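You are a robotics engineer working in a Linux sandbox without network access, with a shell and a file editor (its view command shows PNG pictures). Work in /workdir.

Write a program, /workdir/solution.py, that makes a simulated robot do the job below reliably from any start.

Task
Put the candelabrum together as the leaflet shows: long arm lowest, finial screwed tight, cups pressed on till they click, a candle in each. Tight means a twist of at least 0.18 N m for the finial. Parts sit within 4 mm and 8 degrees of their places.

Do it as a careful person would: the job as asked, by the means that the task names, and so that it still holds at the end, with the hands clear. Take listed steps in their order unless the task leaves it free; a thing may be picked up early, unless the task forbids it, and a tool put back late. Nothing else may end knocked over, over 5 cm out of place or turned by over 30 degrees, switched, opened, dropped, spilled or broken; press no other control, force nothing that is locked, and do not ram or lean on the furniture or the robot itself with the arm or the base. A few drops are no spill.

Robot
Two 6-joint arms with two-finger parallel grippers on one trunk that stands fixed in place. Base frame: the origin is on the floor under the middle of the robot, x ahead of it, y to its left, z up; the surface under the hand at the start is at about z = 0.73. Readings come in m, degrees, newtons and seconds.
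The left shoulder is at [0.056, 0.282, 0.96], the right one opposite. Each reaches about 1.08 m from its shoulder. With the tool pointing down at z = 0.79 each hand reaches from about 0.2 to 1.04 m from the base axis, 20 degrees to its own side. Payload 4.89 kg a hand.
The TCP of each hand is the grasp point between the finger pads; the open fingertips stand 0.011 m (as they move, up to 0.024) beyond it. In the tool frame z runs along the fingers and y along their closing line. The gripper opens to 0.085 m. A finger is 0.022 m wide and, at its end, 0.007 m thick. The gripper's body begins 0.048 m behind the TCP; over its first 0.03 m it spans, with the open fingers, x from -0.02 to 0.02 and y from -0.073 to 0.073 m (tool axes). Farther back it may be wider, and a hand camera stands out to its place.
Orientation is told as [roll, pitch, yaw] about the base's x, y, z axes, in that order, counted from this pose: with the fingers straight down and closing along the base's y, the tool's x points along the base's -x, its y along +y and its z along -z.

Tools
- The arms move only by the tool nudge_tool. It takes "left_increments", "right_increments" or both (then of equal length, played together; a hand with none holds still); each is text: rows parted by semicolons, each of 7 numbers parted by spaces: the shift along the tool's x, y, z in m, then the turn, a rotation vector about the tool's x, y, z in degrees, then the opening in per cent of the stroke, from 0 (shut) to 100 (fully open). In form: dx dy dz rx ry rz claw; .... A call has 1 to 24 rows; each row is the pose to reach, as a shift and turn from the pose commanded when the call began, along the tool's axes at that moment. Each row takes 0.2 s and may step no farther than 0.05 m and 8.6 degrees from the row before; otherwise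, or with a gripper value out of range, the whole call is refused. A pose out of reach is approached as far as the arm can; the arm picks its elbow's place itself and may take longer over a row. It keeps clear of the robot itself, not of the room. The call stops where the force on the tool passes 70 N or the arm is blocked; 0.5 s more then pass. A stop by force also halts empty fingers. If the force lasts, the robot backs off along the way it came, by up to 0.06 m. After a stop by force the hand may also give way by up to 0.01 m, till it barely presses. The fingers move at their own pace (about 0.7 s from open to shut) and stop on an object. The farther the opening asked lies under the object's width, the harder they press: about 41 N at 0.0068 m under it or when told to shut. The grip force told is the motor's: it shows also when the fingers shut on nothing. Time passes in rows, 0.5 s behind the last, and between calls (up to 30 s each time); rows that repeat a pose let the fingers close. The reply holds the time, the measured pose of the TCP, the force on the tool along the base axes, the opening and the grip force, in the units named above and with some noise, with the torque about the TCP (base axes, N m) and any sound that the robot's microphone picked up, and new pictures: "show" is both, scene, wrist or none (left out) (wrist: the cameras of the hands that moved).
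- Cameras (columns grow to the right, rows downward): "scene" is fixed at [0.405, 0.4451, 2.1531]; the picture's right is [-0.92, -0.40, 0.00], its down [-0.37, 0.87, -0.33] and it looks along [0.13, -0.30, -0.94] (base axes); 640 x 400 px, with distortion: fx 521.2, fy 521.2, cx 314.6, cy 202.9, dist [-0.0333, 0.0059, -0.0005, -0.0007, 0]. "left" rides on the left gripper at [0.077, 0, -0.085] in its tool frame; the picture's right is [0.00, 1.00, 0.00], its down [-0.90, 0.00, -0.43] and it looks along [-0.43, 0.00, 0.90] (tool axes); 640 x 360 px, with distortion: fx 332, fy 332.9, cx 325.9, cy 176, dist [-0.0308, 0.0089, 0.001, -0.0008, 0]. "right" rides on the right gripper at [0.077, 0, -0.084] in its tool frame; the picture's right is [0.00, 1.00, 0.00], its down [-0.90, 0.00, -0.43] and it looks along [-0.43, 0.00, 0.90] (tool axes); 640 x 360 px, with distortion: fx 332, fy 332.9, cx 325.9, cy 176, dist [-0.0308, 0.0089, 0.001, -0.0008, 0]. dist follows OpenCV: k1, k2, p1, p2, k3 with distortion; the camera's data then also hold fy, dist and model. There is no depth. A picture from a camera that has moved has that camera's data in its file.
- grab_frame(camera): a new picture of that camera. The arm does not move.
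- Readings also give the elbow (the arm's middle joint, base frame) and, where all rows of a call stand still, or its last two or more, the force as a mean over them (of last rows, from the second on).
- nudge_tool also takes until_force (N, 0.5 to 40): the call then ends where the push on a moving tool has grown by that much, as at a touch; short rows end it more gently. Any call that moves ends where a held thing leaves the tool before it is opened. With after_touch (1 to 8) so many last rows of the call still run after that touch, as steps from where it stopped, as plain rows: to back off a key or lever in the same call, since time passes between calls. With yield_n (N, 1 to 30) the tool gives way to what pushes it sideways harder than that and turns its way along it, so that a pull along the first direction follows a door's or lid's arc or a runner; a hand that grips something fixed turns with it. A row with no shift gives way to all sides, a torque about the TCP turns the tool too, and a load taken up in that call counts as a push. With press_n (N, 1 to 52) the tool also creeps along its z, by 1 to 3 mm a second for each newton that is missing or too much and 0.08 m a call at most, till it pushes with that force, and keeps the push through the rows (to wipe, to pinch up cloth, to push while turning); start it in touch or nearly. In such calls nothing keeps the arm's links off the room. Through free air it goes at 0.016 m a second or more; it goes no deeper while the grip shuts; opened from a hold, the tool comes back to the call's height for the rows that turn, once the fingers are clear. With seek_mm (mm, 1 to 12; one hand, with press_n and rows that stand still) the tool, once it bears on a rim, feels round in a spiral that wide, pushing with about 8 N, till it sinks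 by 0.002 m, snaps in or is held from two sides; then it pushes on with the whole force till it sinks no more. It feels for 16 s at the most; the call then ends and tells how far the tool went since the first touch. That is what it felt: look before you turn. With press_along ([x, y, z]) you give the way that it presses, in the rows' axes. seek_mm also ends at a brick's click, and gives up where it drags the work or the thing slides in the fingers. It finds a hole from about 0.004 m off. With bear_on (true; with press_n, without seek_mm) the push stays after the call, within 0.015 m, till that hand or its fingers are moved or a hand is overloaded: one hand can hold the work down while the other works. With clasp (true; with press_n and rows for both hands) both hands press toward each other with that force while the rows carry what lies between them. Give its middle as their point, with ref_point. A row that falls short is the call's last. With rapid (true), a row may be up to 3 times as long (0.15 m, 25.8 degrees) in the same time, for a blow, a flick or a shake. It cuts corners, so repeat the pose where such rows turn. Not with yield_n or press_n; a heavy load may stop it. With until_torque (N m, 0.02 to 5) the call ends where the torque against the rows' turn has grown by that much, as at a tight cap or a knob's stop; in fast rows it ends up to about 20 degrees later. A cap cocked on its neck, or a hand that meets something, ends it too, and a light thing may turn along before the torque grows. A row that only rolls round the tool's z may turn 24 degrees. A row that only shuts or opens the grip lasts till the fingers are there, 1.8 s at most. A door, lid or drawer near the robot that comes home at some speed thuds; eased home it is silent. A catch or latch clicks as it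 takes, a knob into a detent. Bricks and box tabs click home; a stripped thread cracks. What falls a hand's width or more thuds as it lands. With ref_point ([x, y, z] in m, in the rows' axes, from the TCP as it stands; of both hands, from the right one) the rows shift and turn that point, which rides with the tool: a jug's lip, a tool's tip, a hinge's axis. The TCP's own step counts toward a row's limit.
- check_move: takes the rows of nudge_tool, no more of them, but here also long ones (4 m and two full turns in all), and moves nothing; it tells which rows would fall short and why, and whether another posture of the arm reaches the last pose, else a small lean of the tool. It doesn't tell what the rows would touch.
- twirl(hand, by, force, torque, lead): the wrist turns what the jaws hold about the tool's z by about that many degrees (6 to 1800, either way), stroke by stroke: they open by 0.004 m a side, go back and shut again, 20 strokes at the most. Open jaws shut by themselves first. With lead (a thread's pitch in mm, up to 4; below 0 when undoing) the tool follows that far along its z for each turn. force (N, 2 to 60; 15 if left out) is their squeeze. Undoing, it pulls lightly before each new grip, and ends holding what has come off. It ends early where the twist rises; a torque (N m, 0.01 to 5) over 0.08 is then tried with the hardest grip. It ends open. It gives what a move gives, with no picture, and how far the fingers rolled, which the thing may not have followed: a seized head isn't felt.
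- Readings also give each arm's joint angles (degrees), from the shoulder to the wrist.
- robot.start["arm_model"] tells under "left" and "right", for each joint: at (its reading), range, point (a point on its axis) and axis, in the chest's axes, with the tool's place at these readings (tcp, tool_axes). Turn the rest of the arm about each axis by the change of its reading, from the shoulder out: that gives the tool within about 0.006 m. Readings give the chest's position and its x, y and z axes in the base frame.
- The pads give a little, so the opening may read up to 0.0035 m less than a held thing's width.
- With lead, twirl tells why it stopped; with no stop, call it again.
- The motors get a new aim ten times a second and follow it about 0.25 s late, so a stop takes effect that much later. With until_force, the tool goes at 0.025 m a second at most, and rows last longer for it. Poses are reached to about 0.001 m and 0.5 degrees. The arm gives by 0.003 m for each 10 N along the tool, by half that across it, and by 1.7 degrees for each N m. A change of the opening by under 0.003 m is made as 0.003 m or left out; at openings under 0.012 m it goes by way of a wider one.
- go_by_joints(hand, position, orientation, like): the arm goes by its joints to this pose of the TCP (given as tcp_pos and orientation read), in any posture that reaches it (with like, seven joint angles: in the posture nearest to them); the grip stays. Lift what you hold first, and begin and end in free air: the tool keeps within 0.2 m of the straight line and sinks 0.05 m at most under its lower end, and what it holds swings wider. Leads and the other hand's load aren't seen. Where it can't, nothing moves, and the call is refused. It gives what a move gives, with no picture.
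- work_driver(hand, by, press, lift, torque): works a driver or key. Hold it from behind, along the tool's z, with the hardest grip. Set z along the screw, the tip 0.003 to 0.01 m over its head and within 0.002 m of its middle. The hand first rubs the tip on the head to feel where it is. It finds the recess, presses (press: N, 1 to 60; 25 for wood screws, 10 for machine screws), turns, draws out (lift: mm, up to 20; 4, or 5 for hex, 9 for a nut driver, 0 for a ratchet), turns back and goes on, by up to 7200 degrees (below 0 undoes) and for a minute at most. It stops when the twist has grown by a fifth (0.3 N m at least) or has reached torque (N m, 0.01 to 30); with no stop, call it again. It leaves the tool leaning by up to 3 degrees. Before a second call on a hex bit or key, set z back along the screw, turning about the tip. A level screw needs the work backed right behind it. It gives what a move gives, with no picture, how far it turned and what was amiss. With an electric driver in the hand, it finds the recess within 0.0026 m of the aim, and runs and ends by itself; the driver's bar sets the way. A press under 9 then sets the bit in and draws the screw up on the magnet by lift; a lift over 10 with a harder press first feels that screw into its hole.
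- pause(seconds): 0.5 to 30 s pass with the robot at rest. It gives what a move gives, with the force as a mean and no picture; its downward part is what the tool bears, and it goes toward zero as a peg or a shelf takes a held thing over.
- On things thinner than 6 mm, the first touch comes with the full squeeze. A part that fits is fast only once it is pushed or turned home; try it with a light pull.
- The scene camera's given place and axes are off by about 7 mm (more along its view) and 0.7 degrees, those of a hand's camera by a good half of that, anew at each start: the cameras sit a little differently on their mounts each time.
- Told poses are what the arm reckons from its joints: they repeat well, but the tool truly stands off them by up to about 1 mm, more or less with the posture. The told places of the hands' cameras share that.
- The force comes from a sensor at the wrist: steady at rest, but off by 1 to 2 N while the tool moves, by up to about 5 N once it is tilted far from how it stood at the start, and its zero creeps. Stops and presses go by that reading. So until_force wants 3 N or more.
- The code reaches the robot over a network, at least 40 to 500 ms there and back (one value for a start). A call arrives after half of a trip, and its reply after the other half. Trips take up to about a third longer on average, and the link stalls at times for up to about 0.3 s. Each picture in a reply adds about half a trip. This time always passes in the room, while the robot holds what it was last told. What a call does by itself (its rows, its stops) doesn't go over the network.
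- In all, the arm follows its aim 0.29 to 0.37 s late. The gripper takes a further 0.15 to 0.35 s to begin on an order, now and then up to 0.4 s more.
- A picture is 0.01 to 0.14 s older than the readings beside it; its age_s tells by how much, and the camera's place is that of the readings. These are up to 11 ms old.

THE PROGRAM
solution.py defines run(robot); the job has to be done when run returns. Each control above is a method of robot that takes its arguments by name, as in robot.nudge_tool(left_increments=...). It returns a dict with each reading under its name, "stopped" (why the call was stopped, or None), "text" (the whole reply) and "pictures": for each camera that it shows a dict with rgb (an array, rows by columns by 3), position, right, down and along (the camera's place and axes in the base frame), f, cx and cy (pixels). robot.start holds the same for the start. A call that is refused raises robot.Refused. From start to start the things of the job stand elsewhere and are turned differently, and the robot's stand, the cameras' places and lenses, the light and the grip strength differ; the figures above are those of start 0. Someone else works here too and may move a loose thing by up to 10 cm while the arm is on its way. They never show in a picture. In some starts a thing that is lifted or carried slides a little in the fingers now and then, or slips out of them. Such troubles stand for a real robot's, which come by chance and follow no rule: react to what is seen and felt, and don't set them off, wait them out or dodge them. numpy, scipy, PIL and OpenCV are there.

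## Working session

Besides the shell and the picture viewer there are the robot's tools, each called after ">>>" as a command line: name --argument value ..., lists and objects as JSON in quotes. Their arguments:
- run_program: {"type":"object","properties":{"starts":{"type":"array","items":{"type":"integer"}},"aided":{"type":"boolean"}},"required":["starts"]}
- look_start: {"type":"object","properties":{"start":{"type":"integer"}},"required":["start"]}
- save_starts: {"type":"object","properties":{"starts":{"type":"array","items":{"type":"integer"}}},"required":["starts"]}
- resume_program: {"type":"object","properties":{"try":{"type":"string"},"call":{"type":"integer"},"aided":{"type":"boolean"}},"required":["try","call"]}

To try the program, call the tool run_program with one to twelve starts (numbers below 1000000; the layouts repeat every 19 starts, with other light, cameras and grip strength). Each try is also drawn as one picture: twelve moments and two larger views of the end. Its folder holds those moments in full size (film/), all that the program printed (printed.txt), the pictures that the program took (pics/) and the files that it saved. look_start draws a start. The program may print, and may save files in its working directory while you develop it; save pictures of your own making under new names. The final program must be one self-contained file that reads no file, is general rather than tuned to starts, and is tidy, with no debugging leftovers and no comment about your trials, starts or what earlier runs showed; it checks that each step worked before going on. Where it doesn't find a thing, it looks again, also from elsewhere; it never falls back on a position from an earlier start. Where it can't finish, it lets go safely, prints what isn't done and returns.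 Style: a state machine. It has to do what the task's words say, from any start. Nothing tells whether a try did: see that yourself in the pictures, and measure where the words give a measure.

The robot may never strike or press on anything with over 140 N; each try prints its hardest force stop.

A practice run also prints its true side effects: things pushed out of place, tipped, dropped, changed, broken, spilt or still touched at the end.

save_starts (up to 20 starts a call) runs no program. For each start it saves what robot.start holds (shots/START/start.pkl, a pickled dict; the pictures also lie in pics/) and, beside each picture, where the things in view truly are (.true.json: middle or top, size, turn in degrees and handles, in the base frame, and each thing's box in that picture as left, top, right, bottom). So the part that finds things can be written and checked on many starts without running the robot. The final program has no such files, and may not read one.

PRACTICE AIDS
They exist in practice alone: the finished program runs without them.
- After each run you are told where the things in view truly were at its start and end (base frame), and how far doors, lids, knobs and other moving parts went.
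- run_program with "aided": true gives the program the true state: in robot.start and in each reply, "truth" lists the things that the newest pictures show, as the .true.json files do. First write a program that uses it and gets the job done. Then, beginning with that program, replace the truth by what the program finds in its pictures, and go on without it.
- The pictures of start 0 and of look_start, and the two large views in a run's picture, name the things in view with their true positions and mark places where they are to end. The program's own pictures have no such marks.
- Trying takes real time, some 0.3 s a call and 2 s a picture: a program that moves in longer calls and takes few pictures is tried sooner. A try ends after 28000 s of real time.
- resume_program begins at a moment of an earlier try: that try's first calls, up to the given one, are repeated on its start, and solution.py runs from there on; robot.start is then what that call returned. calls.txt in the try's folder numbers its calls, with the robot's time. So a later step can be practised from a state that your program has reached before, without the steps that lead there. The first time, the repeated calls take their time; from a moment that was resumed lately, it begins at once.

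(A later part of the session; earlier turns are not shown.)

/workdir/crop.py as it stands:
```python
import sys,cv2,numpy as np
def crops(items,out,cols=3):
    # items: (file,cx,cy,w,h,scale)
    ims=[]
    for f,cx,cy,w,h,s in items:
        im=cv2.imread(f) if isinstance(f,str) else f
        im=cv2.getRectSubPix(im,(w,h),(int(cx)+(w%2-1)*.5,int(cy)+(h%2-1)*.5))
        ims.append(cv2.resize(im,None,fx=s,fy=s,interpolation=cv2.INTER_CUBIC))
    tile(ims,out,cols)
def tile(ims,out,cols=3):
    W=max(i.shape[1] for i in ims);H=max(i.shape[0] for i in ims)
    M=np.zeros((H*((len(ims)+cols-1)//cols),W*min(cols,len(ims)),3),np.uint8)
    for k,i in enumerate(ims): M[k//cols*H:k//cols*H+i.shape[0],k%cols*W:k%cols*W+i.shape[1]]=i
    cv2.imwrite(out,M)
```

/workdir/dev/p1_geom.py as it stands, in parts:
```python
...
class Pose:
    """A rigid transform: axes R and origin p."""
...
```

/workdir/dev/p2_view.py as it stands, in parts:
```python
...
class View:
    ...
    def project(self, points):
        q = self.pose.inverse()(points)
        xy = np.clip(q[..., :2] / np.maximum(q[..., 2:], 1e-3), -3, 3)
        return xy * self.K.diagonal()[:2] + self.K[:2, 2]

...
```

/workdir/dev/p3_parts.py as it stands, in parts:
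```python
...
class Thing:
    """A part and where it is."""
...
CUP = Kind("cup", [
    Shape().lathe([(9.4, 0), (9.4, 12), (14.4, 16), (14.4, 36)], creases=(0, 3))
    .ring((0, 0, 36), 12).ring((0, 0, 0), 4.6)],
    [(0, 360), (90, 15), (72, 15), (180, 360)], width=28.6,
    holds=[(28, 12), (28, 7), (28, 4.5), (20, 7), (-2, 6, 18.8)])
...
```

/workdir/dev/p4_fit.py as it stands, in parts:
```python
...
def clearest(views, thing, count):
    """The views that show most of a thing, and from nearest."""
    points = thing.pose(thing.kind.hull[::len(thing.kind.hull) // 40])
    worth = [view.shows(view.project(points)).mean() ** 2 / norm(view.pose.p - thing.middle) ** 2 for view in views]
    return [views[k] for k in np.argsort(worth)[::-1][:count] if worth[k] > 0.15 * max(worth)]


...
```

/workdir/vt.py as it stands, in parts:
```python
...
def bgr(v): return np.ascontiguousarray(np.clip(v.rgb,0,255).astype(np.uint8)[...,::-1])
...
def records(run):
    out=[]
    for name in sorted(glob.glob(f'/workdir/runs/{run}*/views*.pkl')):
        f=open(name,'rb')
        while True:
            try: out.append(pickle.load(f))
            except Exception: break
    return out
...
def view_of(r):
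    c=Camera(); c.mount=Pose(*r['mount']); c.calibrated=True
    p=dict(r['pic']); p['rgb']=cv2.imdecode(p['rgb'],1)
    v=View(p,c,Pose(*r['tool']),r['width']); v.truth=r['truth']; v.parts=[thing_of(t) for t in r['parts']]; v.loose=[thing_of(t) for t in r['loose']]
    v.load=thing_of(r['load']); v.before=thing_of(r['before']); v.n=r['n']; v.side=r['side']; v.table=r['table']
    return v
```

>>> run_program --starts '[350,351,353,356,358,359,360,361,363,365,366,368]' --aided true

```text
start 350: the program ran to its end; ended at 3340 s after 2206 calls; force stops 0; side effects: none; picture: runs/028_start350/film.png
truly, at the start (base frame, m): candelabrum foot middle [0.714, -0.079, 0.785], turned -29.0 degrees; long arm middle [0.869, 0.076, 0.753], turned 95.0 degrees; short arm middle [0.688, 0.169, 0.766], turned -89.0 degrees; drip pan middle [0.602, 0.267, 0.751], turned -89.0 degrees; dinner candle middle [0.631, -0.432, 0.788], turned -85.0 degrees; drip pan middle [0.602, 0.201, 0.751], turned -89.0 degrees; dinner candle middle [0.688, -0.427, 0.788], turned -85.0 degrees; drip pan middle [0.603, 0.135, 0.751], turned -89.0 degrees; dinner candle middle [0.744, -0.422, 0.788], turned -85.0 degrees; drip pan middle [0.604, 0.069, 0.751], turned -89.0 degrees; dinner candle middle [0.801, -0.417, 0.788], turned -85.0 degrees; finial middle [0.658, -0.316, 0.751], turned 95.0 degrees; candle cup middle [0.608, -0.288, 0.752], turned 16.0 degrees; candle cup middle [0.709, -0.267, 0.752], turned -118.0 degrees; candle cup middle [0.885, -0.24, 0.744], turned 140.0 degrees; candle cup middle [0.869, -0.392, 0.744], turned -123.0 degrees
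truly, at the end (base frame, m): candelabrum foot middle [0.714, -0.079, 0.785], turned -29.0 degrees; long arm middle [0.714, -0.079, 0.823], turned -118.0 degrees; short arm middle [0.714, -0.079, 0.842], turned 152.0 degrees; drip pan middle [0.654, -0.046, 0.861], turned -119.0 degrees; dinner candle middle [0.765, 0.013, 0.902], turned -68.0 degrees; drip pan middle [0.664, -0.171, 0.837], turned -78.0 degrees; dinner candle middle [0.774, -0.112, 0.926], turned -86.0 degrees; drip pan middle [0.764, 0.013, 0.837], turned -71.0 degrees; dinner candle middle [0.664, -0.171, 0.902], turned -34.0 degrees; drip pan middle [0.773, -0.111, 0.861], turned -131.0 degrees; dinner candle middle [0.654, -0.047, 0.926], turned 7.0 degrees; finial middle [0.714, -0.079, 0.848], turned 144.0 degrees; candle cup middle [0.764, 0.013, 0.854], turned 125.0 degrees; candle cup middle [0.774, -0.111, 0.878], turned -128.0 degrees; candle cup middle [0.664, -0.171, 0.854], turned 114.0 degrees; candle cup middle [0.654, -0.047, 0.878], turned 106.0 degrees
Trouble in the step 'take it and lift it': the short arm slipped out of the left hand.
Trouble in the step 'take it and lift it': the drip pan slipped out of the left hand.
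Trouble in the step 'take it and lift it': the cup slipped out of the right hand.
Trouble in the step 'bring it over its goal': the candle slipped out of the right hand.
Trouble in the step 'bring it over its goal': the candle slipped out of the right hand.
Trouble in the step 'take it and lift it': the candle slipped out of the right hand.
Trouble in the step 'hover over a part and measure it': the candle is not where it was.
Trouble in the step 'hover over a part and measure it': the candle is not where it was.
The candelabrum is together.

start 351: the program ran to its end; ended at 3012 s after 1978 calls; force stops 0; side effects: none; picture: runs/028_start351/film.png
truly, at the start (base frame, m): candelabrum foot middle [0.624, 0.008, 0.785], turned 81.0 degrees; long arm middle [0.745, 0.261, 0.761], turned -110.0 degrees; short arm middle [0.643, 0.341, 0.766], turned 91.0 degrees; drip pan middle [0.574, 0.378, 0.751], turned -97.0 degrees; dinner candle middle [0.532, -0.35, 0.788], turned -88.0 degrees; drip pan middle [0.566, 0.312, 0.751], turned -97.0 degrees; dinner candle middle [0.589, -0.347, 0.788], turned -88.0 degrees; drip pan middle [0.559, 0.247, 0.751], turned -97.0 degrees; dinner candle middle [0.646, -0.345, 0.788], turned -88.0 degrees; drip pan middle [0.551, 0.181, 0.751], turned -97.0 degrees; dinner candle middle [0.702, -0.343, 0.788], turned -88.0 degrees; finial middle [0.503, -0.178, 0.751], turned 63.0 degrees; candle cup middle [0.504, -0.255, 0.752], turned 119.0 degrees; candle cup middle [0.573, -0.215, 0.752], turned 16.0 degrees; candle cup middle [0.702, -0.106, 0.744], turned -159.0 degrees; candle cup middle [0.793, -0.24, 0.744], turned -151.0 degrees
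truly, at the end (base frame, m): candelabrum foot middle [0.624, 0.008, 0.785], turned 81.0 degrees; long arm middle [0.624, 0.008, 0.823], turned 80.0 degrees; short arm middle [0.624, 0.008, 0.842], turned 170.0 degrees; drip pan middle [0.691, -0.004, 0.861], turned -169.0 degrees; dinner candle middle [0.692, -0.004, 0.926], turned -110.0 degrees; drip pan middle [0.642, 0.111, 0.837], turned -153.0 degrees; dinner candle middle [0.643, 0.111, 0.902], turned -103.0 degrees; drip pan middle [0.605, -0.094, 0.837], turned -178.0 degrees; dinner candle middle [0.606, -0.095, 0.902], turned -101.0 degrees; drip pan middle [0.557, 0.02, 0.861], turned -62.0 degrees; dinner candle middle [0.557, 0.02, 0.926], turned -61.0 degrees; finial middle [0.624, 0.008, 0.848], turned -164.0 degrees; candle cup middle [0.691, -0.003, 0.878], turned -130.0 degrees; candle cup middle [0.557, 0.02, 0.878], turned 125.0 degrees; candle cup middle [0.642, 0.112, 0.854], turned -135.0 degrees; candle cup middle [0.606, -0.095, 0.854], turned -81.0 degrees
Trouble in the step 'take it and lift it': the short arm slipped out of the left hand.
Trouble in the step 'bring it over its goal': the drip pan slipped out of the right hand.
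Trouble in the step 'take it and lift it': the fingers shut to 0 mm, which is not the cup's width.
Trouble in the step 'bring it over its goal': the candle slipped out of the right hand.
Trouble in the step 'bring it over its goal': the candle slipped out of the right hand.
Trouble in the step 'bring it over its goal': the candle slipped out of the right hand.
The candelabrum is together.

start 353: the program ran to its end; ended at 3654 s after 2022 calls; force stops 0; side effects: none; picture: runs/028_start353/film.png
truly, at the start (base frame, m): candelabrum foot middle [0.806, 0.001, 0.785], turned 110.0 degrees; long arm middle [0.797, 0.258, 0.761], turned -84.0 degrees; short arm middle [0.699, 0.311, 0.766], turned -97.0 degrees; drip pan middle [0.661, 0.41, 0.751], turned -104.0 degrees; dinner candle middle [0.625, -0.339, 0.788], turned -97.0 degrees; drip pan middle [0.645, 0.346, 0.751], turned -104.0 degrees; dinner candle middle [0.682, -0.345, 0.788], turned -97.0 degrees; drip pan middle [0.629, 0.282, 0.751], turned -104.0 degrees; dinner candle middle [0.738, -0.351, 0.788], turned -97.0 degrees; drip pan middle [0.613, 0.218, 0.751], turned -104.0 degrees; dinner candle middle [0.795, -0.358, 0.788], turned -97.0 degrees; finial middle [0.66, -0.215, 0.751], turned -101.0 degrees; candle cup middle [0.768, -0.137, 0.744], turned 31.0 degrees; candle cup middle [0.667, -0.164, 0.752], turned 42.0 degrees; candle cup middle [0.895, -0.283, 0.744], turned 166.0 degrees; candle cup middle [0.883, -0.147, 0.744], turned -165.0 degrees
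truly, at the end (base frame, m): candelabrum foot middle [0.806, 0.001, 0.785], turned 110.0 degrees; long arm middle [0.806, 0.001, 0.823], turned 110.0 degrees; short arm middle [0.806, 0.001, 0.842], turned -160.0 degrees; drip pan middle [0.87, 0.024, 0.861], turned -164.0 degrees; dinner candle middle [0.742, -0.023, 0.926], turned 115.0 degrees; drip pan middle [0.769, 0.1, 0.837], turned 175.0 degrees; dinner candle middle [0.769, 0.099, 0.902], turned 153.0 degrees; drip pan middle [0.742, -0.022, 0.861], turned -136.0 degrees; dinner candle middle [0.87, 0.023, 0.926], turned -39.0 degrees; drip pan middle [0.841, -0.098, 0.837], turned -141.0 degrees; dinner candle middle [0.842, -0.097, 0.902], turned -130.0 degrees; finial middle [0.806, 0.001, 0.848], turned -140.0 degrees; candle cup middle [0.842, -0.098, 0.854], turned 45.0 degrees; candle cup middle [0.87, 0.024, 0.878], turned -111.0 degrees; candle cup middle [0.77, 0.099, 0.854], turned -20.0 degrees; candle cup middle [0.742, -0.022, 0.878], turned 124.0 degrees
Trouble in the step 'bring it over its goal': the long arm slipped out of the left hand.
Trouble in the step 'bring it over its goal': the drip pan slipped out of the left hand.
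Trouble in the step 'bring it over its goal': the candle slipped out of the right hand.
Trouble in the step 'bring it over its goal': the candle slipped out of the right hand.
Trouble in the step 'bring it over its goal': the candle slipped out of the right hand.
The candelabrum is together.

start 356: the program ran to its end; ended at 3171 s after 1973 calls; force stops 0; side effects: none; picture: runs/028_start356/film.png
truly, at the start (base frame, m): candelabrum foot middle [0.768, -0.108, 0.785], turned -118.0 degrees; long arm middle [0.92, 0.119, 0.757], turned -75.0 degrees; short arm middle [0.785, 0.239, 0.766], turned 89.0 degrees; drip pan middle [0.698, 0.284, 0.751], turned -90.0 degrees; dinner candle middle [0.678, -0.431, 0.788], turned -90.0 degrees; drip pan middle [0.698, 0.218, 0.751], turned -90.0 degrees; dinner candle middle [0.735, -0.431, 0.788], turned -90.0 degrees; drip pan middle [0.698, 0.152, 0.751], turned -90.0 degrees; dinner candle middle [0.792, -0.431, 0.788], turned -90.0 degrees; drip pan middle [0.698, 0.086, 0.751], turned -90.0 degrees; dinner candle middle [0.849, -0.431, 0.788], turned -90.0 degrees; finial middle [0.657, -0.293, 0.751], turned 102.0 degrees; candle cup middle [0.658, -0.384, 0.752], turned 17.0 degrees; candle cup middle [0.767, -0.34, 0.752], turned -127.0 degrees; candle cup middle [0.916, -0.231, 0.744], turned 3.0 degrees; candle cup middle [0.962, -0.322, 0.744], turned -64.0 degrees
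truly, at the end (base frame, m): candelabrum foot middle [0.768, -0.108, 0.785], turned -118.0 degrees; long arm middle [0.767, -0.108, 0.823], turned -118.0 degrees; short arm middle [0.767, -0.108, 0.842], turned -27.0 degrees; drip pan middle [0.718, -0.201, 0.837], turned -94.0 degrees; dinner candle middle [0.827, -0.139, 0.926], turned -41.0 degrees; drip pan middle [0.707, -0.076, 0.861], turned -149.0 degrees; dinner candle middle [0.816, -0.015, 0.902], turned -134.0 degrees; drip pan middle [0.816, -0.014, 0.837], turned -111.0 degrees; dinner candle middle [0.707, -0.076, 0.926], turned -101.0 degrees; drip pan middle [0.827, -0.139, 0.861], turned -143.0 degrees; dinner candle middle [0.719, -0.201, 0.902], turned -117.0 degrees; finial middle [0.768, -0.108, 0.848], turned 52.0 degrees; candle cup middle [0.707, -0.076, 0.878], turned 107.0 degrees; candle cup middle [0.828, -0.139, 0.878], turned -133.0 degrees; candle cup middle [0.816, -0.014, 0.854], turned -128.0 degrees; candle cup middle [0.719, -0.201, 0.854], turned -179.0 degrees
Trouble in the step 'bring it over its goal': the short arm slipped out of the left hand.
Trouble in the step 'decide on the next step': no short arm can be got at.
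Trouble in the step 'bring it over its goal': the drip pan slipped out of the right hand.
Trouble in the step 'bring it over its goal': the candle slipped out of the right hand.
Trouble in the step 'take it and lift it': the candle slipped out of the right hand.
Trouble in the step 'bring it over its goal': the candle slipped out of the right hand.
The candelabrum is together.

start 358: the program ran to its end; ended at 3170 s after 2031 calls; force stops 0; side effects: none; picture: runs/028_start358/film.png
truly, at the start (base frame, m): candelabrum foot middle [0.775, 0.071, 0.785], turned 42.0 degrees; long arm middle [0.802, 0.344, 0.761], turned -88.0 degrees; short arm middle [0.732, 0.375, 0.766], turned -73.0 degrees; drip pan middle [0.638, 0.436, 0.751], turned -88.0 degrees; dinner candle middle [0.635, -0.27, 0.788], turned -90.0 degrees; drip pan middle [0.641, 0.37, 0.751], turned -88.0 degrees; dinner candle middle [0.692, -0.27, 0.788], turned -90.0 degrees; drip pan middle [0.644, 0.304, 0.751], turned -88.0 degrees; dinner candle middle [0.749, -0.27, 0.788], turned -90.0 degrees; drip pan middle [0.646, 0.238, 0.751], turned -88.0 degrees; dinner candle middle [0.806, -0.27, 0.788], turned -90.0 degrees; finial middle [0.564, -0.248, 0.74], turned -119.0 degrees; candle cup middle [0.635, -0.135, 0.752], turned -19.0 degrees; candle cup middle [0.692, -0.2, 0.756], turned 0.0 degrees; candle cup middle [0.791, -0.178, 0.752], turned 67.0 degrees; candle cup middle [0.885, -0.081, 0.744], turned 17.0 degrees
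truly, at the end (base frame, m): candelabrum foot middle [0.775, 0.071, 0.785], turned 42.0 degrees; long arm middle [0.775, 0.071, 0.823], turned -48.0 degrees; short arm middle [0.775, 0.071, 0.842], turned 42.0 degrees; drip pan middle [0.826, 0.116, 0.861], turned -155.0 degrees; dinner candle middle [0.845, -0.007, 0.902], turned -77.0 degrees; drip pan middle [0.705, 0.15, 0.837], turned -129.0 degrees; dinner candle middle [0.825, 0.116, 0.926], turned -65.0 degrees; drip pan middle [0.724, 0.025, 0.861], turned -114.0 degrees; dinner candle middle [0.705, 0.149, 0.902], turned 113.0 degrees; drip pan middle [0.845, -0.007, 0.837], turned -58.0 degrees; dinner candle middle [0.725, 0.026, 0.926], turned -55.0 degrees; finial middle [0.775, 0.071, 0.848], turned -60.0 degrees; candle cup middle [0.826, 0.116, 0.878], turned -123.0 degrees; candle cup middle [0.845, -0.007, 0.854], turned 32.0 degrees; candle cup middle [0.725, 0.025, 0.878], turned -115.0 degrees; candle cup middle [0.704, 0.149, 0.854], turned -128.0 degrees
Trouble in the step 'bring it over its goal': the long arm slipped out of the left hand.
Trouble in the step 'bring it over its goal': the drip pan slipped out of the left hand.
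Trouble in the step 'bring it over its goal': the cup cannot be put there as it now lies in the fingers.
Trouble in the step 'take it and lift it': the candle slipped out of the right hand.
Trouble in the step 'bring it over its goal': the candle slipped out of the right hand.
Trouble in the step 'bring it over its goal': the candle slipped out of the right hand.
The candelabrum is together.

start 359: the program ran to its end; ended at 3643 s after 1945 calls; force stops 0; side effects: none; picture: runs/028_start359/film.png
truly, at the start (base frame, m): candelabrum foot middle [0.601, -0.103, 0.785], turned 55.0 degrees; long arm middle [0.771, 0.111, 0.753], turned -99.0 degrees; short arm middle [0.71, 0.291, 0.765], turned -5.0 degrees; drip pan middle [0.494, 0.313, 0.751], turned -88.0 degrees; dinner candle middle [0.535, -0.42, 0.788], turned -90.0 degrees; drip pan middle [0.496, 0.247, 0.751], turned -88.0 degrees; dinner candle middle [0.592, -0.42, 0.788], turned -90.0 degrees; drip pan middle [0.497, 0.181, 0.751], turned -88.0 degrees; dinner candle middle [0.649, -0.42, 0.788], turned -90.0 degrees; drip pan middle [0.499, 0.115, 0.751], turned -88.0 degrees; dinner candle middle [0.706, -0.42, 0.788], turned -90.0 degrees; finial middle [0.454, -0.378, 0.74], turned 165.0 degrees; candle cup middle [0.524, -0.245, 0.752], turned -2.0 degrees; candle cup middle [0.592, -0.35, 0.756], turned 0.0 degrees; candle cup middle [0.649, -0.35, 0.756], turned 0.0 degrees; candle cup middle [0.796, -0.253, 0.744], turned 5.0 degrees
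truly, at the end (base frame, m): candelabrum foot middle [0.601, -0.103, 0.785], turned 54.0 degrees; long arm middle [0.6, -0.103, 0.823], turned -126.0 degrees; short arm middle [0.6, -0.103, 0.842], turned -36.0 degrees; drip pan middle [0.655, -0.142, 0.861], turned -109.0 degrees; dinner candle middle [0.655, -0.143, 0.926], turned -73.0 degrees; drip pan middle [0.545, -0.063, 0.861], turned -61.0 degrees; dinner candle middle [0.539, -0.188, 0.902], turned -109.0 degrees; drip pan middle [0.539, -0.188, 0.837], turned -36.0 degrees; dinner candle middle [0.661, -0.017, 0.902], turned -53.0 degrees; drip pan middle [0.661, -0.017, 0.837], turned -74.0 degrees; dinner candle middle [0.545, -0.063, 0.926], turned -52.0 degrees; finial middle [0.601, -0.103, 0.848], turned 155.0 degrees; candle cup middle [0.539, -0.188, 0.854], turned 114.0 degrees; candle cup middle [0.661, -0.017, 0.854], turned 73.0 degrees; candle cup middle [0.655, -0.142, 0.878], turned 89.0 degrees; candle cup middle [0.545, -0.063, 0.878], turned 120.0 degrees
Trouble in the step 'take it and lift it': the short arm slipped out of the left hand.
Trouble in the step 'bring it over its goal': the finial slipped out of the right hand.
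Trouble in the step 'bring it over its goal': the drip pan slipped out of the left hand.
Trouble in the step 'decide on the next step': no drip pan can be got at.
Trouble in the step 'take it and lift it': the candle slipped out of the right hand.
Trouble in the step 'bring it over its goal': the candle slipped out of the right hand.
Trouble in the step 'bring it over its goal': the candle slipped out of the right hand.
The candelabrum is together.

start 360: the program ran to its end; ended at 2335 s after 1318 calls; force stops 0; side effects: none; picture: runs/028_start360/film.png
truly, at the start (base frame, m): candelabrum foot middle [0.689, -0.104, 0.785], turned 38.0 degrees; long arm middle [0.69, 0.172, 0.761], turned -105.0 degrees; short arm middle [0.61, 0.117, 0.766], turned -95.0 degrees; drip pan middle [0.561, 0.308, 0.751], turned -105.0 degrees; dinner candle middle [0.535, -0.42, 0.788], turned -90.0 degrees; drip pan middle [0.544, 0.244, 0.751], turned -105.0 degrees; dinner candle middle [0.592, -0.42, 0.788], turned -90.0 degrees; drip pan middle [0.527, 0.18, 0.751], turned -105.0 degrees; dinner candle middle [0.649, -0.42, 0.788], turned -90.0 degrees; drip pan middle [0.511, 0.117, 0.751], turned -105.0 degrees; dinner candle middle [0.706, -0.42, 0.788], turned -90.0 degrees; finial middle [0.607, -0.254, 0.751], turned -83.0 degrees; candle cup middle [0.511, -0.324, 0.752], turned -32.0 degrees; candle cup middle [0.578, -0.188, 0.745], turned -126.0 degrees; candle cup middle [0.781, -0.266, 0.744], turned 15.0 degrees; candle cup middle [0.785, -0.343, 0.744], turned -7.0 degrees
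truly, at the end (base frame, m): candelabrum foot middle [0.689, -0.105, 0.785], turned 38.0 degrees; long arm middle [0.689, -0.105, 0.823], turned 128.0 degrees; short arm middle [0.689, -0.105, 0.842], turned 38.0 degrees; drip pan middle [0.756, -0.081, 0.842], turned 45.0 degrees; dinner candle middle [0.535, -0.42, 0.788], turned -90.0 degrees; drip pan middle [0.743, -0.064, 0.864], turned 149.0 degrees; dinner candle middle [0.592, -0.42, 0.788], turned -90.0 degrees; drip pan middle [0.635, -0.146, 0.861], turned -179.0 degrees; dinner candle middle [0.649, -0.42, 0.788], turned -90.0 degrees; drip pan middle [0.753, -0.188, 0.837], turned -139.0 degrees; dinner candle middle [0.706, -0.42, 0.788], turned -90.0 degrees; finial middle [0.689, -0.105, 0.848], turned -161.0 degrees; candle cup middle [0.511, -0.324, 0.752], turned -32.0 degrees; candle cup middle [0.62, -0.539, 0.748], turned -58.0 degrees; candle cup middle [0.781, -0.266, 0.744], turned 15.0 degrees; candle cup middle [0.785, -0.343, 0.744], turned -7.0 degrees
Trouble in the step 'bring it over its goal': the short arm slipped out of the right hand.
Trouble in the step 'bring it over its goal': the drip pan slipped out of the left hand.
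Trouble in the step 'hover over a part and measure it': the drip pan is not where it was.
Trouble in the step 'hover over a part and measure it': the drip pan is not where it was.
Trouble in the step 'hover over a part and measure it': the drip pan is not where it was.
Trouble in the step 'decide on the next step': no drip pan is in sight.
Trouble in the step 'decide on the next step': no drip pan is in sight.
Trouble in the step 'decide on the next step': no drip pan is in sight.
Trouble in the step 'decide on the next step': no drip pan is in sight.
Not done: 1 x drip pan not put on; 4 x cup not put on; 4 x candle not put on.

start 361: the program ran to its end; ended at 4180 s after 2346 calls; force stops 0; side effects: none; picture: runs/028_start361/film.png
truly, at the start (base frame, m): candelabrum foot middle [0.763, 0.026, 0.785], turned -24.0 degrees; long arm middle [0.714, 0.282, 0.761], turned -98.0 degrees; short arm middle [0.626, 0.215, 0.766], turned 100.0 degrees; drip pan middle [0.57, 0.402, 0.751], turned -98.0 degrees; dinner candle middle [0.585, -0.32, 0.788], turned -90.0 degrees; drip pan middle [0.561, 0.337, 0.751], turned -98.0 degrees; dinner candle middle [0.642, -0.32, 0.788], turned -90.0 degrees; drip pan middle [0.551, 0.271, 0.751], turned -98.0 degrees; dinner candle middle [0.699, -0.32, 0.788], turned -90.0 degrees; drip pan middle [0.542, 0.206, 0.751], turned -98.0 degrees; dinner candle middle [0.756, -0.32, 0.788], turned -90.0 degrees; finial middle [0.602, -0.117, 0.74], turned -161.0 degrees; candle cup middle [0.541, -0.196, 0.746], turned -109.0 degrees; candle cup middle [0.842, -0.398, 0.745], turned -48.0 degrees; candle cup middle [0.828, -0.241, 0.744], turned -106.0 degrees; candle cup middle [0.829, -0.12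, 0.744], turned 18.0 degrees
truly, at the end (base frame, m): candelabrum foot middle [0.763, 0.025, 0.785], turned -24.0 degrees; long arm middle [0.763, 0.025, 0.823], turned 66.0 degrees; short arm middle [0.763, 0.026, 0.842], turned 156.0 degrees; drip pan middle [0.825, -0.003, 0.861], turned -159.0 degrees; dinner candle middle [0.825, -0.003, 0.926], turned -65.0 degrees; drip pan middle [0.701, 0.053, 0.861], turned -61.0 degrees; dinner candle middle [0.806, 0.121, 0.902], turned -17.0 degrees; drip pan middle [0.806, 0.122, 0.837], turned 175.0 degrees; dinner candle middle [0.724, -0.31, 0.796], turned -89.0 degrees; drip pan middle [0.72, -0.071, 0.837], turned -73.0 degrees; dinner candle middle [0.737, -0.326, 0.799], turned -87.0 degrees; finial middle [0.763, 0.025, 0.848], turned 112.0 degrees; candle cup middle [0.701, 0.053, 0.878], turned -133.0 degrees; candle cup middle [0.806, 0.121, 0.854], turned -16.0 degrees; candle cup middle [0.825, -0.002, 0.878], turned -131.0 degrees; candle cup middle [0.72, -0.07, 0.854], turned -129.0 degrees
Trouble in the step 'bring it over its goal': the long arm slipped out of the left hand.
Trouble in the step 'bring it over its goal': the drip pan slipped out of the left hand.
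Trouble in the step 'bring it over its goal': the candle slipped out of the right hand.
Trouble in the step 'bring it over its goal': the candle slipped out of the right hand.
Trouble in the step 'hover over a part and measure it': the candle is not where it was.
Trouble in the step 'bring it over its goal': the candle slipped out of the right hand.
Trouble in the step 'decide on the next step': no candle is in sight.
Trouble in the step 'hover over a part and measure it': the candle is not where it was.
Trouble in the step 'decide on the next step': no candle is in sight.
Trouble in the step 'decide on the next step': no candle is in sight.
Trouble in the step 'hover over a part and measure it': the candle is not where it was.
Trouble in the step 'hover over a part and measure it': the candle is not where it was.
Not done: 2 x candle not put on.

start 363: the program ran to its end; ended at 2871 s after 1907 calls; force stops 0; side effects: none; picture: runs/028_start363/film.png
truly, at the start (base frame, m): candelabrum foot middle [0.599, -0.046, 0.785], turned -173.0 degrees; long arm middle [0.726, 0.18, 0.761], turned 91.0 degrees; short arm middle [0.632, 0.212, 0.766], turned -78.0 degrees; drip pan middle [0.519, 0.308, 0.751], turned -85.0 degrees; dinner candle middle [0.535, -0.42, 0.788], turned -90.0 degrees; drip pan middle [0.525, 0.242, 0.751], turned -85.0 degrees; dinner candle middle [0.592, -0.42, 0.788], turned -90.0 degrees; drip pan middle [0.532, 0.177, 0.751], turned -85.0 degrees; dinner candle middle [0.649, -0.42, 0.788], turned -90.0 degrees; drip pan middle [0.538, 0.111, 0.751], turned -85.0 degrees; dinner candle middle [0.706, -0.42, 0.788], turned -90.0 degrees; finial middle [0.502, -0.282, 0.751], turned -8.0 degrees; candle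 cup middle [0.447, -0.196, 0.745], turned 141.0 degrees; candle cup middle [0.552, -0.296, 0.752], turned -127.0 degrees; candle cup middle [0.679, -0.201, 0.744], turned 74.0 degrees; candle cup middle [0.736, -0.378, 0.752], turned 141.0 degrees
truly, at the end (base frame, m): candelabrum foot middle [0.6, -0.047, 0.785], turned -171.0 degrees; long arm middle [0.601, -0.048, 0.823], turned 99.0 degrees; short arm middle [0.6, -0.047, 0.842], turned -168.0 degrees; drip pan middle [0.616, -0.151, 0.837], turned -61.0 degrees; dinner candle middle [0.533, -0.062, 0.926], turned -71.0 degrees; drip pan middle [0.533, -0.061, 0.861], turned -21.0 degrees; dinner candle middle [0.667, -0.033, 0.926], turned -95.0 degrees; drip pan middle [0.666, -0.034, 0.861], turned -67.0 degrees; dinner candle middle [0.617, -0.151, 0.902], turned -60.0 degrees; drip pan middle [0.584, 0.056, 0.837], turned -138.0 degrees; dinner candle middle [0.584, 0.056, 0.902], turned -89.0 degrees; finial middle [0.6, -0.047, 0.848], turned -153.0 degrees; candle cup middle [0.617, -0.151, 0.854], turned 106.0 degrees; candle cup middle [0.667, -0.033, 0.878], turned -117.0 degrees; candle cup middle [0.534, -0.061, 0.878], turned -124.0 degrees; candle cup middle [0.584, 0.056, 0.854], turned 130.0 degrees
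Trouble in the step 'bring it over its goal': the short arm slipped out of the left hand.
Trouble in the step 'bring it over its goal': the drip pan slipped out of the left hand.
Trouble in the step 'bring it over its goal': the candle slipped out of the right hand.
Trouble in the step 'bring it over its goal': the candle slipped out of the right hand.
Trouble in the step 'take it and lift it': the candle slipped out of the right hand.
The candelabrum is together.

start 365: the program ran to its end; ended at 1031 s after 558 calls; force stops 0; side effects: none; picture: runs/028_start365/film.png
truly, at the start (base frame, m): candelabrum foot middle [0.677, -0.063, 0.785], turned -22.0 degrees; long arm middle [0.807, 0.182, 0.757], turned 66.0 degrees; short arm middle [0.668, 0.21, 0.766], turned -93.0 degrees; drip pan middle [0.588, 0.312, 0.751], turned -93.0 degrees; dinner candle middle [0.585, -0.42, 0.788], turned -90.0 degrees; drip pan middle [0.585, 0.246, 0.751], turned -93.0 degrees; dinner candle middle [0.642, -0.42, 0.788], turned -90.0 degrees; drip pan middle [0.582, 0.181, 0.751], turned -93.0 degrees; dinner candle middle [0.699, -0.42, 0.788], turned -90.0 degrees; drip pan middle [0.579, 0.115, 0.751], turned -93.0 degrees; dinner candle middle [0.756, -0.42, 0.788], turned -90.0 degrees; finial middle [0.522, -0.308, 0.743], turned 138.0 degrees; candle cup middle [0.627, -0.287, 0.752], turned 100.0 degrees; candle cup middle [0.677, -0.256, 0.752], turned 67.0 degrees; candle cup middle [0.757, -0.341, 0.752], turned -29.0 degrees; candle cup middle [0.834, -0.302, 0.744], turned -174.0 degrees
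truly, at the end (base frame, m): candelabrum foot middle [0.677, -0.063, 0.785], turned -22.0 degrees; long arm middle [0.677, -0.063, 0.823], turned -111.0 degrees; short arm middle [0.611, 0.211, 0.751], turned -93.0 degrees; drip pan middle [0.588, 0.312, 0.751], turned -93.0 degrees; dinner candle middle [0.585, -0.42, 0.788], turned -90.0 degrees; drip pan middle [0.585, 0.246, 0.751], turned -93.0 degrees; dinner candle middle [0.642, -0.42, 0.788], turned -90.0 degrees; drip pan middle [0.582, 0.181, 0.751], turned -93.0 degrees; dinner candle middle [0.699, -0.42, 0.788], turned -90.0 degrees; drip pan middle [0.579, 0.115, 0.751], turned -93.0 degrees; dinner candle middle [0.756, -0.42, 0.788], turned -90.0 degrees; finial middle [0.522, -0.308, 0.743], turned 138.0 degrees; candle cup middle [0.627, -0.287, 0.752], turned 100.0 degrees; candle cup middle [0.677, -0.256, 0.752], turned 67.0 degrees; candle cup middle [0.757, -0.341, 0.752], turned -29.0 degrees; candle cup middle [0.834, -0.302, 0.744], turned -174.0 degrees
Trouble in the step 'bring it over its goal': the short arm slipped out of the left hand.
Trouble in the step 'decide on the next step': no short arm is in sight.
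Trouble in the step 'decide on the next step': no short arm is in sight.
Trouble in the step 'decide on the next step': no short arm is in sight.
Trouble in the step 'decide on the next step': no short arm is in sight.
Not done: 1 x short arm not put on; 1 x finial not put on; 4 x drip pan not put on; 4 x cup not put on; 4 x candle not put on.

start 366: the program ran to its end; ended at 3494 s after 1857 calls; force stops 0; side effects: none; picture: runs/028_start366/film.png
truly, at the start (base frame, m): candelabrum foot middle [0.756, -0.06, 0.785], turned 117.0 degrees; long arm middle [0.905, 0.111, 0.754], turned -76.0 degrees; short arm middle [0.775, 0.178, 0.766], turned 70.0 degrees; drip pan middle [0.69, 0.302, 0.751], turned -97.0 degrees; dinner candle middle [0.685, -0.42, 0.788], turned -90.0 degrees; drip pan middle [0.682, 0.237, 0.751], turned -97.0 degrees; dinner candle middle [0.742, -0.42, 0.788], turned -90.0 degrees; drip pan middle [0.675, 0.171, 0.751], turned -97.0 degrees; dinner candle middle [0.799, -0.42, 0.788], turned -90.0 degrees; drip pan middle [0.667, 0.105, 0.751], turned -97.0 degrees; dinner candle middle [0.856, -0.42, 0.788], turned -90.0 degrees; finial middle [0.701, -0.293, 0.751], turned 92.0 degrees; candle cup middle [0.702, -0.241, 0.752], turned -15.0 degrees; candle cup middle [0.913, -0.477, 0.744], turned 166.0 degrees; candle cup middle [0.795, -0.308, 0.752], turned 136.0 degrees; candle cup middle [0.925, -0.304, 0.744], turned 126.0 degrees
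truly, at the end (base frame, m): candelabrum foot middle [0.756, -0.06, 0.785], turned 117.0 degrees; long arm middle [0.756, -0.06, 0.823], turned -64.0 degrees; short arm middle [0.756, -0.06, 0.842], turned 26.0 degrees; drip pan middle [0.71, 0.034, 0.837], turned -142.0 degrees; dinner candle middle [0.817, -0.03, 0.926], turned -58.0 degrees; drip pan middle [0.802, -0.154, 0.837], turned -146.0 degrees; dinner candle middle [0.802, -0.154, 0.902], turned -89.0 degrees; drip pan middle [0.817, -0.03, 0.861], turned -130.0 degrees; dinner candle middle [0.71, 0.034, 0.902], turned -102.0 degrees; drip pan middle [0.695, -0.09, 0.861], turned 172.0 degrees; dinner candle middle [0.695, -0.091, 0.926], turned -105.0 degrees; finial middle [0.756, -0.06, 0.848], turned 124.0 degrees; candle cup middle [0.817, -0.03, 0.878], turned -141.0 degrees; candle cup middle [0.695, -0.09, 0.878], turned 151.0 degrees; candle cup middle [0.803, -0.154, 0.854], turned -140.0 degrees; candle cup middle [0.71, 0.034, 0.854], turned -106.0 degrees
Trouble in the step 'take it and lift it': the long arm slipped out of the left hand.
Trouble in the step 'take it and lift it': the drip pan slipped out of the right hand.
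Trouble in the step 'bring it over its goal': the candle slipped out of the right hand.
Trouble in the step 'take it and lift it': the candle slipped out of the right hand.
Trouble in the step 'take it and lift it': the candle slipped out of the right hand.
The candelabrum is together.

start 368: the program ran to its end; ended at 3573 s after 1954 calls; force stops 0; side effects: none; picture: runs/028_start368/film.png
truly, at the start (base frame, m): candelabrum foot middle [0.535, 0.098, 0.785], turned 99.0 degrees; long arm middle [0.684, 0.245, 0.761], turned 99.0 degrees; short arm middle [0.609, 0.461, 0.766], turned 100.0 degrees; drip pan middle [0.491, 0.462, 0.751], turned -85.0 degrees; dinner candle middle [0.485, -0.27, 0.788], turned -90.0 degrees; drip pan middle [0.496, 0.397, 0.751], turned -85.0 degrees; dinner candle middle [0.542, -0.27, 0.788], turned -90.0 degrees; drip pan middle [0.501, 0.331, 0.751], turned -85.0 degrees; dinner candle middle [0.599, -0.27, 0.788], turned -90.0 degrees; drip pan middle [0.507, 0.265, 0.751], turned -85.0 degrees; dinner candle middle [0.656, -0.27, 0.788], turned -90.0 degrees; finial middle [0.469, -0.208, 0.751], turned 100.0 degrees; candle cup middle [0.476, -0.091, 0.752], turned -145.0 degrees; candle cup middle [0.567, -0.181, 0.752], turned 20.0 degrees; candle cup middle [0.62, -0.176, 0.752], turned 151.0 degrees; candle cup middle [0.731, -0.081, 0.744], turned 163.0 degrees
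truly, at the end (base frame, m): candelabrum foot middle [0.561, 0.158, 0.785], turned 88.0 degrees; long arm middle [0.561, 0.158, 0.823], turned -93.0 degrees; short arm middle [0.561, 0.158, 0.842], turned -3.0 degrees; drip pan middle [0.629, 0.154, 0.861], turned -165.0 degrees; dinner candle middle [0.628, 0.154, 0.926], turned -90.0 degrees; drip pan middle [0.566, 0.263, 0.837], turned -147.0 degrees; dinner candle middle [0.493, 0.162, 0.926], turned -81.0 degrees; drip pan middle [0.555, 0.053, 0.837], turned 154.0 degrees; dinner candle middle [0.555, 0.053, 0.902], turned -57.0 degrees; drip pan middle [0.493, 0.162, 0.861], turned -67.0 degrees; dinner candle middle [0.566, 0.263, 0.902], turned -23.0 degrees; finial middle [0.561, 0.158, 0.848], turned 94.0 degrees; candle cup middle [0.629, 0.154, 0.878], turned 147.0 degrees; candle cup middle [0.493, 0.162, 0.878], turned 132.0 degrees; candle cup middle [0.556, 0.053, 0.854], turned 132.0 degrees; candle cup middle [0.566, 0.263, 0.854], turned -124.0 degrees
Trouble in the step 'look over the whole table': the pictures of the foot do not agree.
Trouble in the step 'take it and lift it': the long arm slipped out of the left hand.
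Trouble in the step 'take it and lift it': the drip pan slipped out of the left hand.
Trouble in the step 'bring it over its goal': the candle slipped out of the right hand.
Trouble in the step 'bring it over its goal': the candle slipped out of the right hand.
Trouble in the step 'take it and lift it': the candle slipped out of the right hand.
The candelabrum is together.
```

```bash
cd /workdir; cp solution.py old/sol_028.py; g(){ echo "=== $1"; grep -vE "shows .* on 0.[4-9]|shows .* EMPTY 0.[0-3]|follow|press |load same 0.[5-9]|load same 1" runs/028_start$1/log.txt | sed -n "/$2/,\$p" | grep -vE "$3" | cut -c1-165 | head -$4; }; g 360 "FORCED DROP at \[7" "seen (cup|candle)|^RECOVER|found" 48; g 361 "FORCED DROP at \[... . -\|FORCED DROP at \[[0-9.]* -" "^RECOVER|found|^INSERT|^CARRY|touch" 75
```

```text
=== 360
=== 361
   FORCED DROP at [643.2 -320.5 858.0]
!! TROUBLE #1432 v237 CARRY the candle slipped out of the right hand
SURVEY #1435 t=2486 cpu=269
   v239 seen candle 0.69 [699.7 -320.4 788.2] tilt 0 err [0.7 -0.9 0.7] tilt 1/0 -> err [0.7 -0.4 0.2] tilt 0/0
   v242 seen candle 0.68 [642.7 -320.6 788.2] tilt 0 err [0.6 -0.6 1.0] tilt 0/0 -> err [0.7 -0.6 0.2] tilt 0/0
   v245 seen candle 0.65 [756.6 -320.6 788.2] tilt 0 err [0.7 -0.6 0.8] tilt 0/0 -> err [0.6 -0.6 0.2] tilt 0/0
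PLAN candle tilt 0 right cost 3.7 [635.7 -320.6 816.0] yaw 0 lean -24   -> seat [806.6 120.7 852.7]
APPROACH #1520 t=2615 cpu=292
   v262 seen candle 0.62 [643.3 -320.2 788.2] tilt 0 err [0.3 -0.1 0.1] tilt 2/0 -> err [1.3 -0.2 0.2] tilt 0/0
   v263 load same 0.00 score 0.41 moved [0.1 -0.0 0.0] 0.1 deg err [1.2 -0.4 0.1] tilt 0/0
PLAN candle tilt 0 right cost 1.3 [699.7 -320.4 817.5] yaw 0 lean 0   -> seat [722.1 -71.0 852.5]
APPROACH #1562 t=2691 cpu=295
   v269 seen candle 0.73 [699.5 -320.3 788.2] tilt 0 err [0.2 -0.2 0.8] tilt 0/0 -> err [0.5 -0.3 0.2] tilt 0/0
   v270 load same 0.00 score 0.50 moved [-0.0 -0.0 -0.2] 0.1 deg err [0.6 -0.2 0.3] tilt 0/1
   FORCED DROP at [699.5 -320.7 886.4]
   >> #1587 nudge_tool ['heard: thud']
!! TROUBLE #1587 v272 CARRY the candle slipped out of the right hand
SURVEY #1590 t=2732 cpu=296
   v274 seen candle 0.51 [760.0 -320.6 788.2] tilt 0 err [0.5 -0.9 1.4] tilt 2/4 -> err [1.0 -0.6 0.2] tilt 0/4
   v288 seen candle 0.78 [835.7 116.8 869.2] tilt 0 err [29.7 -4.2 -32.8] tilt 0/0 -> err [29.7 -4.2 -32.8] tilt 0/0
PLAN candle tilt 0 right cost 1.5 [760.0 -320.6 817.5] yaw 0 lean 0   -> seat [720.7 -71.0 852.7]
APPROACH #1675 t=2867 cpu=332
!! TROUBLE #1683 v298 APPROACH the candle is not where it was
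SURVEY #1686 t=2911 cpu=333
   v302 seen candle 0.48 [760.9 -320.2 788.2] tilt 0 err [0.8 -0.7 1.2] tilt 2/4 -> err [1.9 -0.2 0.2] tilt 0/4
PLAN candle tilt 0 right cost 1.7 [760.9 -320.2 817.5] yaw -45 lean 0   -> seat [720.6 -70.8 852.7]
APPROACH #1766 t=3041 cpu=367
   v321 seen candle 0.53 [759.3 -320.5 788.1] tilt 4 err [0.3 -0.5 0.1] tilt 4/4 -> err [0.3 -0.5 0.1] tilt 4/4
   v322 load same 0.00 score 0.28 moved [0.1 0.0 0.1] 0.0 deg err [0.1 0.4 -1.0] tilt 4/5
   v323 load same 0.43 score 0.59 moved [0.9 0.1 -1.4] 2.5 deg err [-0.1 0.2 1.2] tilt 6/5
   FORCED DROP at [758.9 -319.8 859.2]
!! TROUBLE #1792 v324 CARRY the candle slipped out of the right hand
SURVEY #1795 t=3113 cpu=369
!! TROUBLE #1880 v348 CHOOSE no candle is in sight
SURVEY #1880 t=3250 cpu=404
   v364 seen candle 0.77 [835.8 116.5 869.2] tilt 1 err [29.8 -4.5 -32.8] tilt 1/0 -> err [29.8 -4.5 -32.8] tilt 1/0
PLAN candle tilt 1 left cost 5.2 [836.2 116.2 916.5] yaw -15 lean 1   -> seat [720.7 -71.0 852.9]
APPROACH #1965 t=3414 cpu=441
!! TROUBLE #1975 v374 APPROACH the candle is not where it was
SURVEY #1978 t=3466 cpu=443
!! TROUBLE #2060 v396 CHOOSE no candle is in sight
SURVEY #2060 t=3598 cpu=476
!! TROUBLE #2145 v420 CHOOSE no candle is in sight
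SURVEY #2145 t=3757 cpu=512
   v436 seen candle 0.68 [836.3 115.9 870.2] tilt 2 err [30.3 -5.1 -31.8] tilt 2/0 -> err [30.3 -5.1 -31.8] tilt 2/0
PLAN candle tilt 2 left cost 11.3 [836.4 114.5 917.5] yaw 150 lean -1   -> seat [720.7 -71.0 852.7]
APPROACH #2230 t=3921 cpu=554
!! TROUBLE #2240 v446 APPROACH the candle is not where it was
SURVEY #2243 t=3979 cpu=555
   v451 seen candle 0.46 [741.9 -320.0 773.7] tilt 82 err [4.9 6.0 -25.3] tilt 82/28 -> err [4.9 6.0 -25.3] tilt 82/28
PLAN candle tilt 82 right cost 26.1 [765.8 -325.0 786.7] yaw -22 lean 48  askew -> ('[660.0 -440.0 730.4]', None)
APPROACH #2325 t=4113 cpu=608
   v469 seen candle 0.49 [758.0 -320.9 785.2] tilt 3 err [21.0 5.1 -13.8] tilt 3/28 -> err [21.0 5.1 -13.8] tilt 3/28
PLAN candle tilt 3 right cost 1.6 [758.8 -321.8 814.5] yaw -45 lean 3   -> seat [720.8 -71.1 852.6]
APPROACH #2333 t=4157 cpu=609
!! TROUBLE #2341 v472 APPROACH the candle is not where it was
FINISH #2341 t=4168 cpu=610
```

```bash
cd /workdir && grep -E "FORCED|TROUBLE|seen drip|PLAN drip|shows drip pan (on 0.[0-4]|EMPTY 0.[3-9])" runs/028_start360/log.txt | tail -28 | cut -c1-160; cat > t18.py <<'EOF'
from vt import *
ims=[]
def best(run,lo,hi,c,k=2,name=''):
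    R=records(run); V=[view_of(r) for r in R[lo:hi]]; t=Thing(CUP,Pose(p=c)); out=[]
    print({(tuple(u['centre']),u['tilt'],u['yaw']) for v in V for u in v.truth if u['name']==name})
    for v in clearest(V,t,k):
        q=v.project(np.array([c]))[0]; im=cv2.getRectSubPix(bgr(v),(220,170),(float(q[0]),float(q[1]))); out.append(cv2.resize(im,None,fx=2,fy=2,interpolation=cv2.INTER_CUBIC))
    return out
ims+=best('028_start360',-24,None,[.756,-.081,.842],3,'drip pan')
ims+=best('028_start361',272,290,[.724,-.31,.796],1,'dinner candle')
ims+=best('028_start361',324,342,[.724,-.31,.796],2,'dinner candle')
ims+=best('028_start365',-24,None,[.611,.211,.751],3,'short arm')
tile(ims,'v/t18.png',3)
EOF
OMP_NUM_THREADS=1 python3 t18.py
```

```text
!! TROUBLE #593 v110 CARRY the drip pan slipped out of the left hand
   v118 seen drip pan 0.87 [528.0 180.2 751.1] tilt 0 err [0.5 0.1 0.7] tilt 3/0 -> err [1.0 0.2 0.1] tilt 0/0
   v116 seen drip pan 0.77 [544.1 243.6 751.1] tilt 0 err [-0.0 -0.4 1.1] tilt 1/0 -> err [0.1 -0.4 0.1] tilt 0/0
   v118 seen drip pan 0.52 [522.0 179.2 766.6] tilt 10 err [-5.0 -0.8 15.6] tilt 10/0 -> err [-5.0 -0.8 15.6] tilt 10/0
PLAN drip pan tilt 0 left cost 1.6 [544.1 243.6 763.2] yaw 45 lean 0   -> seat [743.1 -62.8 857.0]
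   v133 seen drip pan 0.75 [544.5 244.4 751.1] tilt 0 err [0.4 0.3 1.1] tilt 7/0 -> err [0.5 0.4 0.1] tilt 0/0
   shows drip pan on 0.40 err [-0.2 1.7 -3.1] tilt 0/16
PLAN drip pan tilt 10 left cost 2.9 [523.9 178.7 778.5] yaw 0 lean 9   -> seat [635.9 -146.4 857.4]
!! TROUBLE #733 v141 APPROACH the drip pan is not where it was
   v147 seen drip pan 0.92 [527.5 180.3 751.1] tilt 0 err [0.3 0.1 0.9] tilt 2/0 -> err [0.5 0.3 0.1] tilt 0/0
   v150 seen drip pan 0.53 [519.7 174.3 768.8] tilt 9 err [-7.3 -5.7 17.8] tilt 9/0 -> err [-7.3 -5.7 17.8] tilt 9/0
PLAN drip pan tilt 9 right cost 2.6 [521.5 174.8 780.8] yaw 30 lean 9   -> seat [635.6 -146.3 857.1]
!! TROUBLE #830 v167 APPROACH the drip pan is not where it was
   shows drip pan on 0.49 
   v181 seen drip pan 0.92 [527.5 180.1 751.1] tilt 0 err [0.4 0.1 0.4] tilt 1/0 -> err [0.5 0.1 0.1] tilt 0/0
   v181 seen drip pan 0.57 [527.2 179.4 762.8] tilt 175 err [0.2 -0.6 11.8] tilt 175/0 -> err [0.2 -0.6 11.8] tilt 175/0
PLAN drip pan tilt 0 left cost 5.2 [527.5 180.1 763.2] yaw 45 lean 0   -> seat [635.6 -146.3 857.2]
   v192 seen drip pan 0.95 [528.7 181.3 751.1] tilt 0 err [1.1 0.7 1.5] tilt 4/0 -> err [1.7 1.3 0.1] tilt 0/0
PLAN drip pan tilt 175 left cost 56.6 [533.8 185.9 766.4] yaw 45 lean 62   -> ('[600.0 420.0 729.6]', None)
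!! TROUBLE #970 v200 APPROACH the drip pan is not where it was
!! TROUBLE #1055 v222 CHOOSE no drip pan is in sight
!! TROUBLE #1140 v246 CHOOSE no drip pan is in sight
   shows drip pan on 0.49 
   v263 seen drip pan 0.48 [749.7 -185.5 850.2] tilt 13 err [-3.3 2.5 13.2] tilt 13/0 -> err [-3.3 2.5 13.2] tilt 13/0
PLAN drip pan tilt 13 right cost 3.6 [752.2 -186.6 862.0] yaw -30 lean 13   -> seat [624.9 -21.5 833.3]
!! TROUBLE #1233 v272 CHOOSE no drip pan is in sight
   shows drip pan on 0.48 
!! TROUBLE #1316 v294 CHOOSE no drip pan is in sight
{((0.753, -0.188, 0.837), 0, -139.0), ((0.635, -0.146, 0.861), 0, -179.0), ((0.756, -0.081, 0.842), 78, 45.0), ((0.743, -0.064, 0.864), 16, 149.0)}
{((0.825, -0.003, 0.926), 0, -65.0), ((0.806, 0.121, 0.902), 0, -17.0), ((0.723, -0.321, 0.798), 33, -94.0), ((0.759, -0.32, 0.788), 4, -90.0)}
{((0.825, -0.003, 0.926), 0, -65.0), ((0.737, -0.326, 0.799), 28, -87.0), ((0.724, -0.31, 0.796), 40, -89.0), ((0.806, 0.121, 0.902), 0, -17.0)}
{((0.611, 0.211, 0.751), 99, -93.0)}
```

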